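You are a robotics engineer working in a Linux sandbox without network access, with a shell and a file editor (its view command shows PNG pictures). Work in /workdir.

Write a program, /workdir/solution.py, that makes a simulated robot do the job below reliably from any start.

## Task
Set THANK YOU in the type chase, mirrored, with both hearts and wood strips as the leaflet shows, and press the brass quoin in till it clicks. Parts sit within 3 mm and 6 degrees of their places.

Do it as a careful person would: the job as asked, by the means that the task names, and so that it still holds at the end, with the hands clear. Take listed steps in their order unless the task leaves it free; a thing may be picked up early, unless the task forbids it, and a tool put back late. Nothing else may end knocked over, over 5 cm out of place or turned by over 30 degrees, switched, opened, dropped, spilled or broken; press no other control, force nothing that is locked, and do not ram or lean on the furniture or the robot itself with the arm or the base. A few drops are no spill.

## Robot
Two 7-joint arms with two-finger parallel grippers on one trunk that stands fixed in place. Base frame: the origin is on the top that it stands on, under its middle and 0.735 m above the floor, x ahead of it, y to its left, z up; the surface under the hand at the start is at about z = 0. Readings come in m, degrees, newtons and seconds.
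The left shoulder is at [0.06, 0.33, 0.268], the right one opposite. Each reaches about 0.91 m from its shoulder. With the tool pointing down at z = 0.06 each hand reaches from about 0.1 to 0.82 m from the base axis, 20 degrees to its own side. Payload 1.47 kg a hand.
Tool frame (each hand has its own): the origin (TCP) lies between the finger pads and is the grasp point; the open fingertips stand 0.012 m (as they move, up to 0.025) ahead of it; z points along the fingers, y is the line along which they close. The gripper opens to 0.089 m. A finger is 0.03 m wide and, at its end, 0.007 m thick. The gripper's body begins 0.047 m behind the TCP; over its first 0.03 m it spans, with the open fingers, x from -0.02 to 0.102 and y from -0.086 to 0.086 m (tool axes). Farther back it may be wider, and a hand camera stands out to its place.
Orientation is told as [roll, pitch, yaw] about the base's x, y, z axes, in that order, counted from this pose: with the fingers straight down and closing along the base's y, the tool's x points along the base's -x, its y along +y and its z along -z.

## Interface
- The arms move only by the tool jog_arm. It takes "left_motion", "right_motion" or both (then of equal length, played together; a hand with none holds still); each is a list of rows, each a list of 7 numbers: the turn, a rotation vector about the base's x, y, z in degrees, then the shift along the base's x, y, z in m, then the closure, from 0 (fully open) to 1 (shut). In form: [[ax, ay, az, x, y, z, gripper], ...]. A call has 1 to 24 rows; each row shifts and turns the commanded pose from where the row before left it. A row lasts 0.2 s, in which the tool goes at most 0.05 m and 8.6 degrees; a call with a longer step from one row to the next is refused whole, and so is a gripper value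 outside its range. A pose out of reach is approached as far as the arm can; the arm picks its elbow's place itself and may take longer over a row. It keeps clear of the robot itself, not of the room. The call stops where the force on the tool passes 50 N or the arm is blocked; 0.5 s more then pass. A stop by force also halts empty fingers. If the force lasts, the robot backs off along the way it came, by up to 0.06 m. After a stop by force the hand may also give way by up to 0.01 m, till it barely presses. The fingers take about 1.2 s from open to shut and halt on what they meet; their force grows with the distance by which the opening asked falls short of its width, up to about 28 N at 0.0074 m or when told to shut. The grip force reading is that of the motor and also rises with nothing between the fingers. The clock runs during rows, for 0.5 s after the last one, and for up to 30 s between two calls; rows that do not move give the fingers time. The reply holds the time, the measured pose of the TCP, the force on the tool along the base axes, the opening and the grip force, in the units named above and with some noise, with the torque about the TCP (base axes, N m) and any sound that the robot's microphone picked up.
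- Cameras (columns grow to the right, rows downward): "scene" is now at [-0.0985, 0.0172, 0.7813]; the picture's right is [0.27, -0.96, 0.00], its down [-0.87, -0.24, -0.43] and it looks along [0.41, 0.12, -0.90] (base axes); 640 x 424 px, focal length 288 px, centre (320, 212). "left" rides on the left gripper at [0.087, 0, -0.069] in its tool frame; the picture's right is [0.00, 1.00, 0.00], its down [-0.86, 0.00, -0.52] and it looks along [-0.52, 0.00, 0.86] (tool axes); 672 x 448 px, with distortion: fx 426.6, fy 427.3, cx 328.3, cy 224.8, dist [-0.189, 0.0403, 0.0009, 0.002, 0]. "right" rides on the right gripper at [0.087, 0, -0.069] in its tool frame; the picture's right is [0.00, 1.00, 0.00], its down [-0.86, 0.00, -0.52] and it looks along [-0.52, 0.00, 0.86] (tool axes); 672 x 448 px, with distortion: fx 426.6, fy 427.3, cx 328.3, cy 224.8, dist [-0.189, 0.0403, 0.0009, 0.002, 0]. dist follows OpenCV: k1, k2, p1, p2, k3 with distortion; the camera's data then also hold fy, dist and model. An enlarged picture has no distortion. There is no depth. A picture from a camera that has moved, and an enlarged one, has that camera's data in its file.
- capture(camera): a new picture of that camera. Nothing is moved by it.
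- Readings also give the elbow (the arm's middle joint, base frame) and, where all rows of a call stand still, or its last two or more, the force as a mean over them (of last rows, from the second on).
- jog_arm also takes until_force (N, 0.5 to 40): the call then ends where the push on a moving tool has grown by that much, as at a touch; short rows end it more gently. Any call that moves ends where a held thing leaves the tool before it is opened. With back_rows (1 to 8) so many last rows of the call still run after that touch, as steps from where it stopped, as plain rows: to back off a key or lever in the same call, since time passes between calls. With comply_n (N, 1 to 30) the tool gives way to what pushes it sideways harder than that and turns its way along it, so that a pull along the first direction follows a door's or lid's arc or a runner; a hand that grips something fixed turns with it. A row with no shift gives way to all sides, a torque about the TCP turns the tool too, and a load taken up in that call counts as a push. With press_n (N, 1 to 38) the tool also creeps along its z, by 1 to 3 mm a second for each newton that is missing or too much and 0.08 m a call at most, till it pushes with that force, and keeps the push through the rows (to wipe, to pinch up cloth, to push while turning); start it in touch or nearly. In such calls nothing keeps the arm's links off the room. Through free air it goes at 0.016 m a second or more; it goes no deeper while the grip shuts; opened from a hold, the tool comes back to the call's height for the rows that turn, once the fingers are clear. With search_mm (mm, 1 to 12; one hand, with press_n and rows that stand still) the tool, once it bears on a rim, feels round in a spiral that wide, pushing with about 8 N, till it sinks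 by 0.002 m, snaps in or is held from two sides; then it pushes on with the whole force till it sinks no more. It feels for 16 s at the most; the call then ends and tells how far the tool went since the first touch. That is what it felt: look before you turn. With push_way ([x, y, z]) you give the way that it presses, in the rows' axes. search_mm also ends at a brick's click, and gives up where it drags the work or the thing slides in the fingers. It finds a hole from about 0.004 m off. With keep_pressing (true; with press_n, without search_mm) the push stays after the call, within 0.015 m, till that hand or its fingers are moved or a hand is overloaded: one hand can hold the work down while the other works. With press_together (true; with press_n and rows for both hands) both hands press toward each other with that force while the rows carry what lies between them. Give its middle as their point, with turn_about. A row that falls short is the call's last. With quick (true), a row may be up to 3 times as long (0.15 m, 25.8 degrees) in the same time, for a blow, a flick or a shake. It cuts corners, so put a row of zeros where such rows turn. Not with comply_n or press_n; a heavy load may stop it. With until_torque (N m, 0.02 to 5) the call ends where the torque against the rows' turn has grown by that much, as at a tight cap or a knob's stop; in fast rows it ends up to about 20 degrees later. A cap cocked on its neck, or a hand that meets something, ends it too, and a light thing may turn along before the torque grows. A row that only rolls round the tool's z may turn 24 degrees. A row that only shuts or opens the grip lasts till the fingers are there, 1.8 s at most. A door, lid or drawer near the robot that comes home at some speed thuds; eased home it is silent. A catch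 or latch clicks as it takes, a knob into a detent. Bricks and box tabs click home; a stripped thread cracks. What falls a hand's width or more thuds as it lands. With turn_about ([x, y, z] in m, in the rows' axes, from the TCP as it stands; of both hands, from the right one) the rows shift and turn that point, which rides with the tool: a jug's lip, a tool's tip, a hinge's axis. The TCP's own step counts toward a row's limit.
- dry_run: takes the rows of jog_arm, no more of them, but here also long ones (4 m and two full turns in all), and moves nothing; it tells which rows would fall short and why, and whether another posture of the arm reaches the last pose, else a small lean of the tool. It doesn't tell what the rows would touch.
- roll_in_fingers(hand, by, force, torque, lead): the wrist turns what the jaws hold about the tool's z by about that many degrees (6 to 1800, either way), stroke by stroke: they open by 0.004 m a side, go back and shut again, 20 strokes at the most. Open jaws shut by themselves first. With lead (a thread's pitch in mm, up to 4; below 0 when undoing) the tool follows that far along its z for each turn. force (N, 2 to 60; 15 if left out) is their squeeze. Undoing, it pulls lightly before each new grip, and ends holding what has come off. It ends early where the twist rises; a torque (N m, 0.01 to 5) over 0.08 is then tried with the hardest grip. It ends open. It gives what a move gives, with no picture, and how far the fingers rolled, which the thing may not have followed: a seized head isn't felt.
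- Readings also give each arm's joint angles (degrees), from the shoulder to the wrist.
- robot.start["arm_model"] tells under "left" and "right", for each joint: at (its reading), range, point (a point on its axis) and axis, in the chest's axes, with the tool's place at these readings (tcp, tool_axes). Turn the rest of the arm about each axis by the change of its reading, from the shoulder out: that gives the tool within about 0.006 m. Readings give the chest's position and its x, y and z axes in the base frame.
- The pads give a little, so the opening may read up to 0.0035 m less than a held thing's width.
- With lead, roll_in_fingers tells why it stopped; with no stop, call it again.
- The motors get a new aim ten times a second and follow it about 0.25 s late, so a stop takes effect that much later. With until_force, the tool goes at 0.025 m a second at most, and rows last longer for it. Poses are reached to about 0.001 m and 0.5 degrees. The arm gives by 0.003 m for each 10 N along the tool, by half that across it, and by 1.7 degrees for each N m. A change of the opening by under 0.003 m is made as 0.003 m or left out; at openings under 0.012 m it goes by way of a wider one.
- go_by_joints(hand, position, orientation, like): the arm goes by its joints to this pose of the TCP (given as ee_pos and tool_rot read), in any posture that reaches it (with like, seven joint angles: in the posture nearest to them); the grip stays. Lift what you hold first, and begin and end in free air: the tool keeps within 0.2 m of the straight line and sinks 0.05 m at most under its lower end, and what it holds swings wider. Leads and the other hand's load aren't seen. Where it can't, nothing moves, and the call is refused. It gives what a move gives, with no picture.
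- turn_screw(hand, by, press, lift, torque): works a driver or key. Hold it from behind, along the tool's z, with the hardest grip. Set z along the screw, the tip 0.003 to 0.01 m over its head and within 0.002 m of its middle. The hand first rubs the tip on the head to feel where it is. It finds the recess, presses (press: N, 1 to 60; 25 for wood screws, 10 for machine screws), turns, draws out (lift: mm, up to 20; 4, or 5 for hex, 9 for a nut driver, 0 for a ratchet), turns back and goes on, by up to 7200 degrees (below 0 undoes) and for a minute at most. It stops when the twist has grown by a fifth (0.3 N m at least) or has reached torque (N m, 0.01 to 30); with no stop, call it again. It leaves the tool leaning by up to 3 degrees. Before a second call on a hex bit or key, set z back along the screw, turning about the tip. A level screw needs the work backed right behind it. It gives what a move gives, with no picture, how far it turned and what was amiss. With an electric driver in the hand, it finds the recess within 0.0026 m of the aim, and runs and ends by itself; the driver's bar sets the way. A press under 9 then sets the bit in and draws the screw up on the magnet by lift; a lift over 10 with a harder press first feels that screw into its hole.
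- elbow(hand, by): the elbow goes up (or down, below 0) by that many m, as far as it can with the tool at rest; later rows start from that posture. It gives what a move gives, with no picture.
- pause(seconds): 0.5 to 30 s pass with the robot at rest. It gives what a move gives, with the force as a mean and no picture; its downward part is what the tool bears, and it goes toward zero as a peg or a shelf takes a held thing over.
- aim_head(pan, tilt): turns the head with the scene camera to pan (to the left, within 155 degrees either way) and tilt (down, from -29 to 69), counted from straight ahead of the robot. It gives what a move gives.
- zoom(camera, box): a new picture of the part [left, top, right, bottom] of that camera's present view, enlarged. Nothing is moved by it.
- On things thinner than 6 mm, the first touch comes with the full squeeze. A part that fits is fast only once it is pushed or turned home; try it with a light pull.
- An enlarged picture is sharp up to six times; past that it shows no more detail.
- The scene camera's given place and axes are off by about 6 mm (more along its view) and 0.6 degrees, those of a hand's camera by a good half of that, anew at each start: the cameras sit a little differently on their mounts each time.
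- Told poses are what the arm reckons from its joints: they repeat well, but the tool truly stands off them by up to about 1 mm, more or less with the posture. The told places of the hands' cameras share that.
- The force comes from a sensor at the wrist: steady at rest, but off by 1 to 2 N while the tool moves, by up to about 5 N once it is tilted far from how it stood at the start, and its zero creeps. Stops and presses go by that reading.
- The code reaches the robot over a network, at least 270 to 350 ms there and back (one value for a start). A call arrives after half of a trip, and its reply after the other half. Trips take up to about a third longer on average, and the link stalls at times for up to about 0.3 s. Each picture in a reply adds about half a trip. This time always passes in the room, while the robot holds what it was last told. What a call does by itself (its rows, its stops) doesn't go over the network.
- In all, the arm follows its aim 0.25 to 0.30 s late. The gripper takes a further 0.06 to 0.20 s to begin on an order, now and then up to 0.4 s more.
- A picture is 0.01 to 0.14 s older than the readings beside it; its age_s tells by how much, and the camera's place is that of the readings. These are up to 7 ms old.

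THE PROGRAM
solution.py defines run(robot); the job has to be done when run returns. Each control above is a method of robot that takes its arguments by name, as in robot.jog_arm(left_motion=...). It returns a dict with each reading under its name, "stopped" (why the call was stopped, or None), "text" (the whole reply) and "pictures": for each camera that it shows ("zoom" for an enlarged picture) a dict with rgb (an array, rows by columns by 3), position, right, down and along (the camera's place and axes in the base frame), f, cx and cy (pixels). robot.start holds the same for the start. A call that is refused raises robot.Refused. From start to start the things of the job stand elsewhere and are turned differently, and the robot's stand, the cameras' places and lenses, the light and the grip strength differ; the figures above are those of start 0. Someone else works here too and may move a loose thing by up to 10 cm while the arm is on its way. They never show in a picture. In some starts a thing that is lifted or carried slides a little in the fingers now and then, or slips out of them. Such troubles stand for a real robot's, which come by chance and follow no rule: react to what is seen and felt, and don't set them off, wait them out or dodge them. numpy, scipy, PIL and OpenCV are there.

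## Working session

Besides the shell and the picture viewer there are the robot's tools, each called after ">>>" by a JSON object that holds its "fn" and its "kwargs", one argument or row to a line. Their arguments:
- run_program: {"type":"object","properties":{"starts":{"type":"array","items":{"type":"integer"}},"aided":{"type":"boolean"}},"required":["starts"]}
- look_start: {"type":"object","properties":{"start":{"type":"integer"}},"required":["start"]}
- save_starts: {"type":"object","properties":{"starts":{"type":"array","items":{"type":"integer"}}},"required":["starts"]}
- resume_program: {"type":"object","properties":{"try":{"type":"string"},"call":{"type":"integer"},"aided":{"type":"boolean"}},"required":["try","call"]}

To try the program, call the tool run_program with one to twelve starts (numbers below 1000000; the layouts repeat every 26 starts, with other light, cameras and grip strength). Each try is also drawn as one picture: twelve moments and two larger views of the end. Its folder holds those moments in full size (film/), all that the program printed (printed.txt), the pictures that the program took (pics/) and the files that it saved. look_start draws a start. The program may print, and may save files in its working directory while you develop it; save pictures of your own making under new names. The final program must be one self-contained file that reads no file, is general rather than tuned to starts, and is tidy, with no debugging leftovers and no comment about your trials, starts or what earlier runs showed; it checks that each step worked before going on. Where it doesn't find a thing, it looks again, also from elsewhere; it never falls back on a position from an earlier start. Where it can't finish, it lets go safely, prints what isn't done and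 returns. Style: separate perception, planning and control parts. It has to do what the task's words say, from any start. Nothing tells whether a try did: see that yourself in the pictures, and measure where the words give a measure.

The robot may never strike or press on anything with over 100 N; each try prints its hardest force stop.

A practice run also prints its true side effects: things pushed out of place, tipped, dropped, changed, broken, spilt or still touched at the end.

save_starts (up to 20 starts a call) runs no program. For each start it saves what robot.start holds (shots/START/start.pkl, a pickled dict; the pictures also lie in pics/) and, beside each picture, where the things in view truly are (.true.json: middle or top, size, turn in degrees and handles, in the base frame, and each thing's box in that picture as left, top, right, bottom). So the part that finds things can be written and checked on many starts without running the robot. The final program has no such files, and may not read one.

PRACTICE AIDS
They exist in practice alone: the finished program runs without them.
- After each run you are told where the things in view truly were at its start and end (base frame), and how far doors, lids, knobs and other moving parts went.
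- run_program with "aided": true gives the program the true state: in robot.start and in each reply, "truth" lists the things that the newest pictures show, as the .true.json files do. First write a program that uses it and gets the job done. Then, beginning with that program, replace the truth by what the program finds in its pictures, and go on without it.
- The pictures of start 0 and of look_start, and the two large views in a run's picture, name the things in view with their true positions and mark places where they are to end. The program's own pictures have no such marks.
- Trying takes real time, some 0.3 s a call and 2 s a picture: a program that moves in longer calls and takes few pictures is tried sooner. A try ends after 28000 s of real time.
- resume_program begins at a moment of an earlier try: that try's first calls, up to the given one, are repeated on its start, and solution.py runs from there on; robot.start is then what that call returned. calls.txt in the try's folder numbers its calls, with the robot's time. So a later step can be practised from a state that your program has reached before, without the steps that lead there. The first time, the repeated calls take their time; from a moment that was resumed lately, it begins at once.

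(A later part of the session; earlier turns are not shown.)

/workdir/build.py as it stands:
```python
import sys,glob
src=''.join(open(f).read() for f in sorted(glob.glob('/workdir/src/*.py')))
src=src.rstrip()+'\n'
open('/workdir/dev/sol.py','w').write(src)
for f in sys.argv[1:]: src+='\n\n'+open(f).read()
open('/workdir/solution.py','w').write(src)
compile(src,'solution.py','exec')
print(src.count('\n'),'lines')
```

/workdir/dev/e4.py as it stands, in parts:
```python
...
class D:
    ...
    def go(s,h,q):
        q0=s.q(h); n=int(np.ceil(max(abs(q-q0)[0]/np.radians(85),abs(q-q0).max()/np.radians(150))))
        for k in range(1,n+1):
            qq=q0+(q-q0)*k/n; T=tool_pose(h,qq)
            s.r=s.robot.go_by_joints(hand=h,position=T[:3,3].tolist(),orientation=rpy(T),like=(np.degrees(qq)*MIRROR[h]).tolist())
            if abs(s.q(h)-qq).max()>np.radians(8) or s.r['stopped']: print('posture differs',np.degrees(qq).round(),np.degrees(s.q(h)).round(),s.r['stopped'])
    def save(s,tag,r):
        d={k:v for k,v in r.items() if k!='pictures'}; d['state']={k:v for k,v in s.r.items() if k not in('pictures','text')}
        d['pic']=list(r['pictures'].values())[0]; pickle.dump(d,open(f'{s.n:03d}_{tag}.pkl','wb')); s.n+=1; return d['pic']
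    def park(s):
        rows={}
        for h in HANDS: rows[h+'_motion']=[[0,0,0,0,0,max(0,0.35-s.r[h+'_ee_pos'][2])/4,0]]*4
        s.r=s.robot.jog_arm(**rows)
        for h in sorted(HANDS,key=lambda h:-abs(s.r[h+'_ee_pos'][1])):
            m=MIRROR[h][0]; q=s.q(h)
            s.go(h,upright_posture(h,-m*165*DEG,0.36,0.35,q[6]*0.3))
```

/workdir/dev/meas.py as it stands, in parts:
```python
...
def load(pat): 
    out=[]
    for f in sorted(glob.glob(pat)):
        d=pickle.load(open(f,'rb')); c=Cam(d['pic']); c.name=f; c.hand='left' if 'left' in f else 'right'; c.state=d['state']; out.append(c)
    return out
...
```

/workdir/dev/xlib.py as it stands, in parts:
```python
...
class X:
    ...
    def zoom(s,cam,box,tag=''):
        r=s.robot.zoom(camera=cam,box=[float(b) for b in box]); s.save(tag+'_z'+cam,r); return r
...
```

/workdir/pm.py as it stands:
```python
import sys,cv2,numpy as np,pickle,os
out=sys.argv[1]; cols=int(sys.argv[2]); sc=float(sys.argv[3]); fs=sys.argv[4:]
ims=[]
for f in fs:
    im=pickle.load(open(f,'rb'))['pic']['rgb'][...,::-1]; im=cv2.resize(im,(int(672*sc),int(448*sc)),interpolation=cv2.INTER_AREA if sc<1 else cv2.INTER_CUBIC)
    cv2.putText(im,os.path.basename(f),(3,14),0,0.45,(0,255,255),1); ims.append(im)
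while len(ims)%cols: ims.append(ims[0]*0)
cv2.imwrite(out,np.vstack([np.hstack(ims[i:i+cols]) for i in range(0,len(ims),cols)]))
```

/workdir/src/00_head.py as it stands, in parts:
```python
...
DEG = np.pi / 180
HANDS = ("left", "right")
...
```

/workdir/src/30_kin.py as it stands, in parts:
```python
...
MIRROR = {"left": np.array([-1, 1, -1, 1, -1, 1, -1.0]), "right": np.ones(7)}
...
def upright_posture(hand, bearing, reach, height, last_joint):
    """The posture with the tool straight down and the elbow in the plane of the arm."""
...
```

View /workdir/pics/a.png

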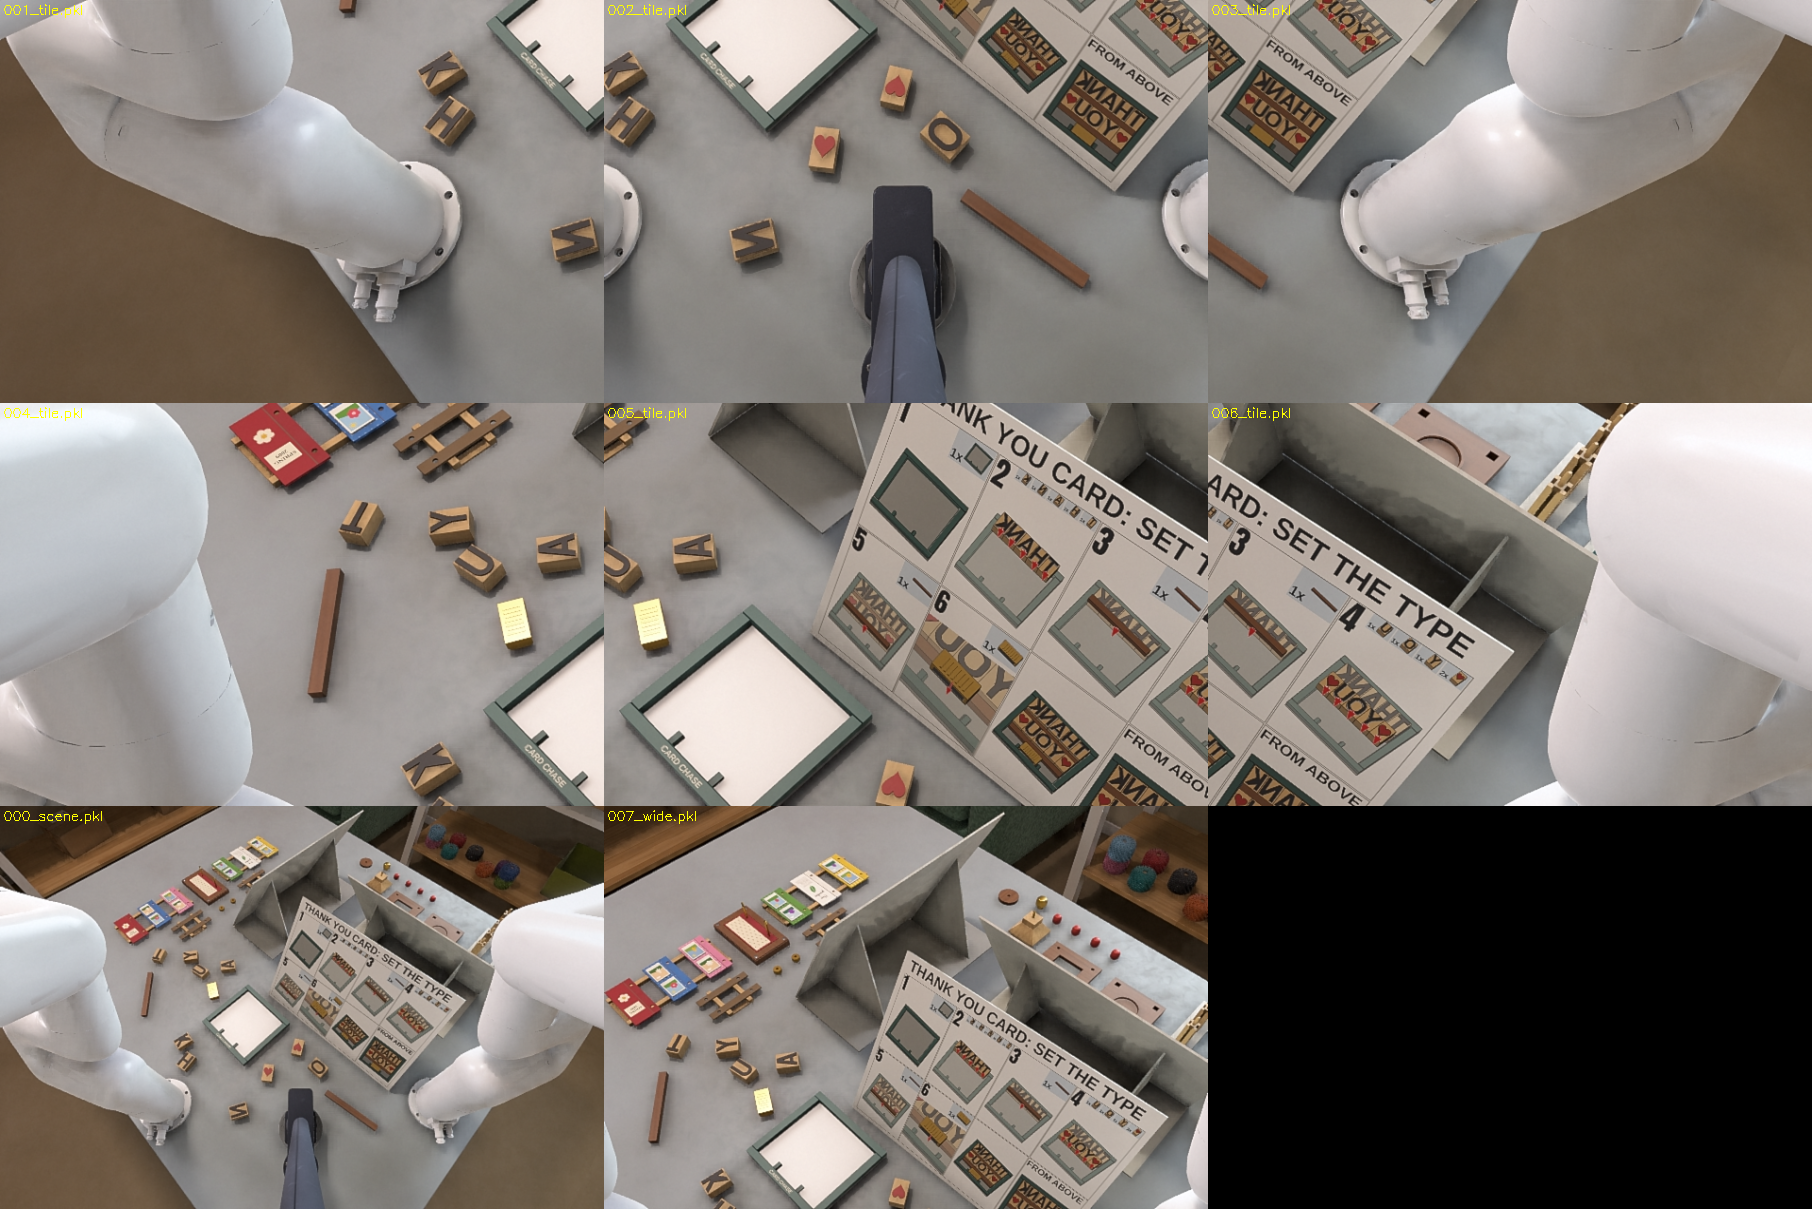

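View /workdir/pics/b.png

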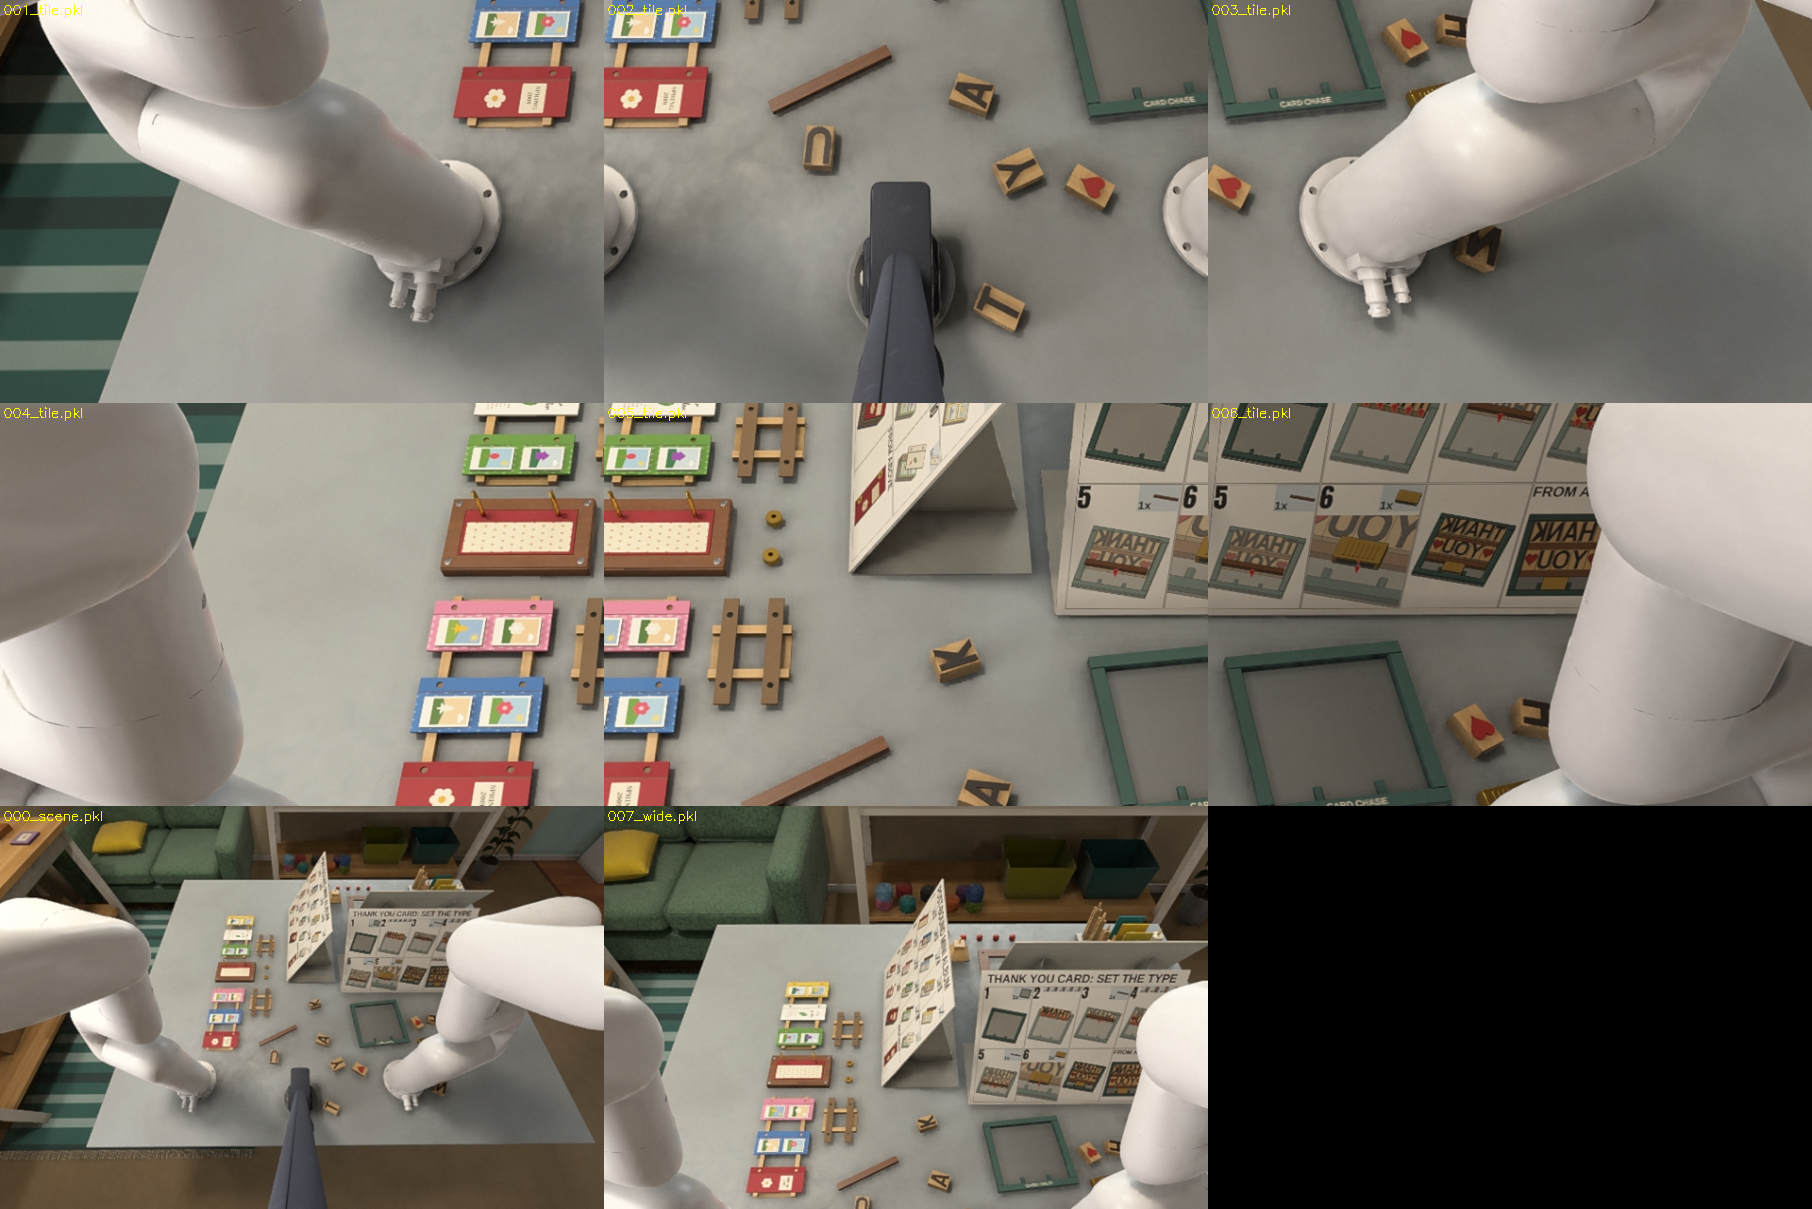

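```bash
cd /workdir && python3 -c "
import pickle,numpy as np
d=pickle.load(open('runs/008_start20/000_scene.pkl','rb'))
print(d.keys()); print(d['state'].keys())
t=d['truth']; print(type(t), len(t))
for x in (t if isinstance(t,list) else t.items()): print(str(x)[:260])
"; cat dev/xlib.py; cat tab.py
```

```text
dict_keys(['stopped', 'text', 'taken', 'truth', 'state', 'pic'])
dict_keys(['stopped', 'clock', 'left_ee_pos', 'left_tool_rot', 'left_contact_force', 'left_torque', 'left_grip_width', 'left_gripper_force', 'left_joint angles', 'left_elbow', 'right_ee_pos', 'right_tool_rot', 'right_contact_force', 'right_torque', 'right_grip_width', 'right_gripper_force', 'right_joint angles', 'right_elbow', 'chest position', 'chest axes', 'head pan, tilt', 'truth'])
<class 'list'> 14
{'name': 'type chase', 'centre': [0.276, 0.148, 0.009], 'size': [0.174, 0.167, 0.018], 'yaw': -135.0, 'tilt': 0, 'foot_top_z': [0.0, 0.018]}
{'name': 'letter t type block', 'centre': [0.502, 0.433, 0.012], 'size': [0.026, 0.042, 0.023], 'yaw': 77.0, 'tilt': 0, 'foot_top_z': [0.0, 0.023]}
{'name': 'letter h type block', 'centre': [0.166, 0.294, 0.012], 'size': [0.029, 0.042, 0.023], 'yaw': -122.0, 'tilt': 0, 'foot_top_z': [0.0, 0.023]}
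{'name': 'letter a type block', 'centre': [0.462, 0.217, 0.012], 'size': [0.032, 0.042, 0.023], 'yaw': 9.0, 'tilt': 0, 'foot_top_z': [0.0, 0.023]}
{'name': 'letter n type block', 'centre': [0.043, 0.148, 0.012], 'size': [0.03, 0.042, 0.023], 'yaw': -164.0, 'tilt': 0, 'foot_top_z': [0.0, 0.023]}
{'name': 'letter k type block', 'centre': [0.221, 0.311, 0.012], 'size': [0.028, 0.042, 0.023], 'yaw': 37.0, 'tilt': 0, 'foot_top_z': [0.0, 0.023]}
{'name': 'wood furniture strip', 'centre': [0.372, 0.443, 0.006], 'size': [0.144, 0.014, 0.012], 'yaw': 5.0, 'tilt': 0, 'foot_top_z': [0.0, 0.012]}
{'name': 'heart type block', 'centre': [0.202, 0.006, 0.012], 'size': [0.026, 0.042, 0.023], 'yaw': 76.0, 'tilt': 0, 'foot_top_z': [0.0, 0.023]}
{'name': 'letter y type block', 'centre': [0.498, 0.336, 0.012], 'size': [0.031, 0.042, 0.023], 'yaw': 10.0, 'tilt': 0, 'foot_top_z': [0.0, 0.023]}
{'name': 'letter o type block', 'centre': [0.147, -0.045, 0.012], 'size': [0.033, 0.042, 0.023], 'yaw': -43.0, 'tilt': 0, 'foot_top_z': [0.0, 0.023]}
{'name': 'letter u type block', 'centre': [0.444, 0.298, 0.012], 'size': [0.029, 0.042, 0.023], 'yaw': -35.0, 'tilt': 0, 'foot_top_z': [0.0, 0.023]}
{'name': 'heart type block', 'centre': [0.134, 0.082, 0.012], 'size': [0.026, 0.042, 0.023], 'yaw': -97.0, 'tilt': 0, 'foot_top_z': [0.0, 0.023]}
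{'name': 'wood furniture strip', 'centre': [0.045, -0.122, 0.006], 'size': [0.144, 0.014, 0.012], 'yaw': 54.0, 'tilt': 0, 'foot_top_z': [0.0, 0.012]}
{'name': 'brass spring quoin', 'centre': [0.377, 0.252, 0.009], 'size': [0.048, 0.026, 0.017], 'yaw': -163.0, 'tilt': 0, 'foot_top_z': [0.0, 0.017]}
import numpy as np, pickle, cv2, time
from scipy.spatial.transform import Rotation as Rot
R0=np.diag([-1.,1,-1])
def rot(rpy): return Rot.from_euler('xyz',rpy,degrees=True).as_matrix()@R0
class X:
    def __init__(s,robot):
        s.robot=robot; s.r=robot.start; s.g={'left':0,'right':0}; s.n=0; s.truth=robot.start.get('truth'); s.log=[]
    def pose(s,h): return np.array(s.r[h+'_ee_pos']),rot(s.r[h+'_tool_rot'])
    def jog(s,h,rows,**k):
        for i in range(0,len(rows),24):
            s.r=s.robot.jog_arm(**{h+'_motion':rows[i:i+24]},**k)
            if s.r['stopped']: print('STOPPED',s.r['stopped']); break
        return s.r
    def move(s,h,p,rpy=None,g=None,step=0.04,**k):
        p0,Ra=s.pose(h)
        rv=np.zeros(3) if rpy is None else Rot.from_matrix(rot(rpy)@Ra.T).as_rotvec(degrees=True)
        d=np.array(p)-p0
        n=int(max(1,np.ceil(np.linalg.norm(d)/step),np.ceil(np.linalg.norm(rv)/8)))
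        if g is not None: s.g[h]=g
        return s.jog(h,[[*map(float,rv/n),*map(float,d/n),s.g[h]]]*n,**k)
    def grip(s,h,g):
        s.g[h]=g; return s.jog(h,[[0,0,0,0,0,0,g]])
    def save(s,tag,r):
        d={k:v for k,v in r.items() if k not in('pictures',)}
        d['state']={k:v for k,v in s.r.items() if k not in('pictures','text')}
        for c,p in r['pictures'].items():
            d['pic']=p
        pickle.dump(d,open(f'{s.n:03d}_{tag}.pkl','wb')); s.n+=1
    def cap(s,cam,tag=''):
        r=s.robot.capture(camera=cam); s.save(tag+'_'+cam,r); return r
    def zoom(s,cam,box,tag=''):
        r=s.robot.zoom(camera=cam,box=[float(b) for b in box]); s.save(tag+'_z'+cam,r); return r
    def brief(s,h):
        return {k[len(h)+1:]:v for k,v in s.r.items() if k.startswith(h)}
import json,pickle,numpy as np,cv2
tiles=[]
names=set()
for s in range(26):
    th=json.load(open(f'shots/{s}/pics/000_scene.true.json'))['things']
    d=pickle.load(open(f'shots/{s}/start.pkl','rb'))
    ch=[t for t in th if t['name']=='type chase'][0]
    lf=[t for t in th if t['name']=='type leaflet']
    print(s,'chase',ch['centre'],ch['size'],ch['yaw'],'leaf',[(l['centre'],l['yaw']) for l in lf],'L',d['left_ee_pos'],'R',d['right_ee_pos'],d['head pan, tilt'],len(th))
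    im=np.full((330,620,3),255,np.uint8)
    P=lambda x,y:(int(310-y*400),int(300-x*400))
    for t in th:
        names.add((t['name'],tuple(t['size']),tuple(t['foot_top_z']),t['tilt']))
        c=t['centre'];sz=t['size'];a=np.radians(t['yaw'])
        R=np.array([[np.cos(a),-np.sin(a)],[np.sin(a),np.cos(a)]])
        pts=[np.array(c[:2])+R@np.array([i*sz[0]/2,j*sz[1]/2]) for i,j in((1,1),(1,-1),(-1,-1),(-1,1))]
        cv2.polylines(im,[np.array([P(*p) for p in pts])],True,(0,0,0) if 'block' in t['name'] else (0,0,255),1)
        if 'letter' in t['name']: cv2.putText(im,t['name'][7].upper(),(P(*c[:2])[0]-4,P(*c[:2])[1]+4),0,0.35,(255,0,0))
    for y in(.33,-.33): cv2.circle(im,P(.06,y),26,(0,128,0),1)
    cv2.circle(im,P(0,0),3,(0,128,0),1)
    for h in('left','right'): cv2.circle(im,P(*d[h+'_ee_pos'][:2]),4,(255,0,255),-1)
    cv2.putText(im,str(s),(5,20),0,0.7,(0,0,0)); cv2.rectangle(im,(0,0),(619,329),(0,0,0))
    tiles.append(im)
for n in sorted(names): print(n)
tiles.append(tiles[0]*0)
for k in range(3):
    cv2.imwrite(f'pics/lay{k}.png',np.vstack([np.hstack(tiles[k*9+i*3:k*9+i*3+3]) for i in range(3)]))
```

View /workdir/pics/lay0.png

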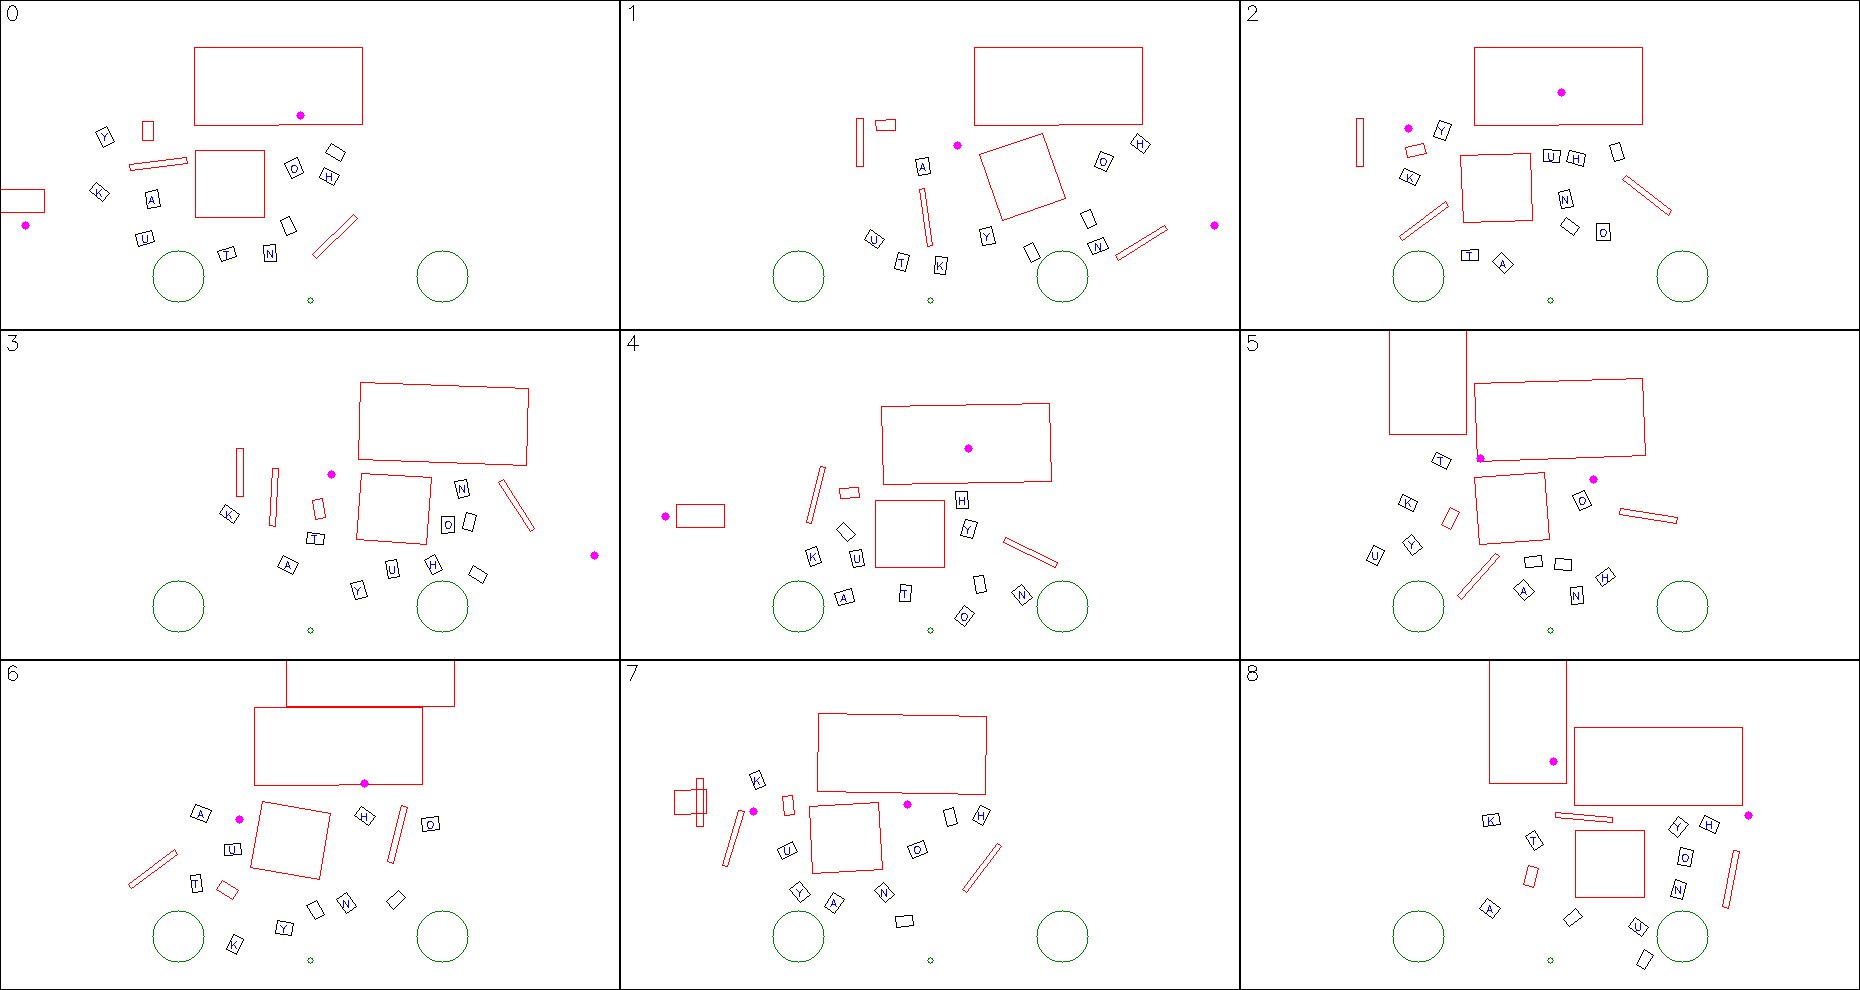

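```bash
cd /workdir && cat > dev/e5.py <<'EOF'
def run(robot):
    d=D(robot); d.park()
    d.r=robot.aim_head(pan=0,tilt=62)
    c=d.save('scene',robot.capture(camera='scene'))
    A=np.array([c['right'],c['down'],c['along']])
    for x in(0.10,0.42):
        for y in(0.25,-0.25):
            v=A@(np.array([x,y,0])-c['position']); u=v[:2]/v[2]*c['f']+[320,212]; w=0.32/v[2]*c['f']
            u=np.clip(u,[w,w/1.51],[640-w,424-w/1.51])
            d.save('tile',robot.zoom(camera='scene',box=[float(a) for a in(u[0]-w,u[1]-w/1.51,u[0]+w,u[1]+w/1.51)]))
    d.save('wide',robot.zoom(camera='scene',box=[120,0,520,265]))
    for h in HANDS:
        m=MIRROR[h][0]
        for k,b in enumerate((110,30,-45)):
            d.go(h,upright_posture(h,-m*b*DEG,0.33,0.33,0))
            d.save('high'+h,robot.capture(camera=h))
            if k==1:
                d.r=robot.jog_arm(**{h+'_motion':[[0,0,0,0,0,0,1-0.046/0.0889]]})
                d.save('fing'+h,robot.zoom(camera=h,box=[156,180,500,410]))
                d.r=robot.jog_arm(**{h+'_motion':[[0,0,0,0,0,0,0]]})
        if h=='left': d.go(h,upright_posture(h,-m*165*DEG,0.36,0.35,0))
EOF
python3 build.py dev/e4.py dev/e5.py
```

```text
277 lines
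```

>>> {"fn": "run_program", "kwargs": {
  "starts": [0],
  "aided": true
}}

```text
start 0: the program ran to its end; ended at 55 s after 34 calls; force stops 0; side effects: none; picture: runs/009_start0/film.png
truly, at the start (base frame, m): type chase middle [0.29, 0.2, 0.009], turned -90.0 degrees; letter t type block middle [0.115, 0.207, 0.012], turned 20.0 degrees; letter h type block middle [0.308, -0.048, 0.012], turned -28.0 degrees; letter a type block middle [0.252, 0.393, 0.012], turned 100.0 degrees; letter n type block middle [0.117, 0.099, 0.012], turned 93.0 degrees; letter k type block middle [0.27, 0.526, 0.012], turned 140.0 degrees; wood furniture strip middle [0.34, 0.379, 0.006], turned 97.0 degrees; heart type block middle [0.369, -0.064, 0.012], turned -31.0 degrees; letter y type block middle [0.408, 0.512, 0.012], turned -61.0 degrees; letter o type block middle [0.33, 0.039, 0.012], turned 114.0 degrees; letter u type block middle [0.154, 0.412, 0.012], turned 14.0 degrees; heart type block middle [0.185, 0.054, 0.012], turned -67.0 degrees; wood furniture strip middle [0.159, -0.063, 0.006], turned -46.0 degrees; brass spring quoin middle [0.423, 0.405, 0.009], turned 0.0 degrees; type leaflet middle [0.534, 0.08, 0.133], turned -90.0 degrees; album front cover middle [0.247, 0.723, 0.011], turned 180.0 degrees
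truly, at the end (base frame, m): type chase middle [0.29, 0.2, 0.009], turned -90.0 degrees; letter t type block middle [0.115, 0.207, 0.012], turned 20.0 degrees; letter h type block middle [0.308, -0.048, 0.012], turned -28.0 degrees; letter a type block middle [0.252, 0.393, 0.012], turned 100.0 degrees; letter n type block middle [0.117, 0.099, 0.012], turned 93.0 degrees; letter k type block middle [0.27, 0.526, 0.012], turned 140.0 degrees; wood furniture strip middle [0.34, 0.379, 0.006], turned 97.0 degrees; heart type block middle [0.369, -0.064, 0.012], turned -31.0 degrees; letter y type block middle [0.408, 0.512, 0.012], turned -61.0 degrees; letter o type block middle [0.33, 0.039, 0.012], turned 114.0 degrees; letter u type block middle [0.154, 0.412, 0.012], turned 14.0 degrees; heart type block middle [0.185, 0.054, 0.012], turned -67.0 degrees; wood furniture strip middle [0.159, -0.063, 0.006], turned -46.0 degrees; brass spring quoin middle [0.423, 0.405, 0.009], turned 0.0 degrees; type leaflet middle [0.534, 0.08, 0.133], turned -90.0 degrees
```

```bash
cd /workdir && python3 pm.py pics/a.png 3 0.8 runs/009_start0/00[1-4]*.pkl runs/009_start0/00[6-9]*.pkl runs/009_start0/01*.pkl; cat runs/009_start0/printed.txt
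```

```text
(no output)
```

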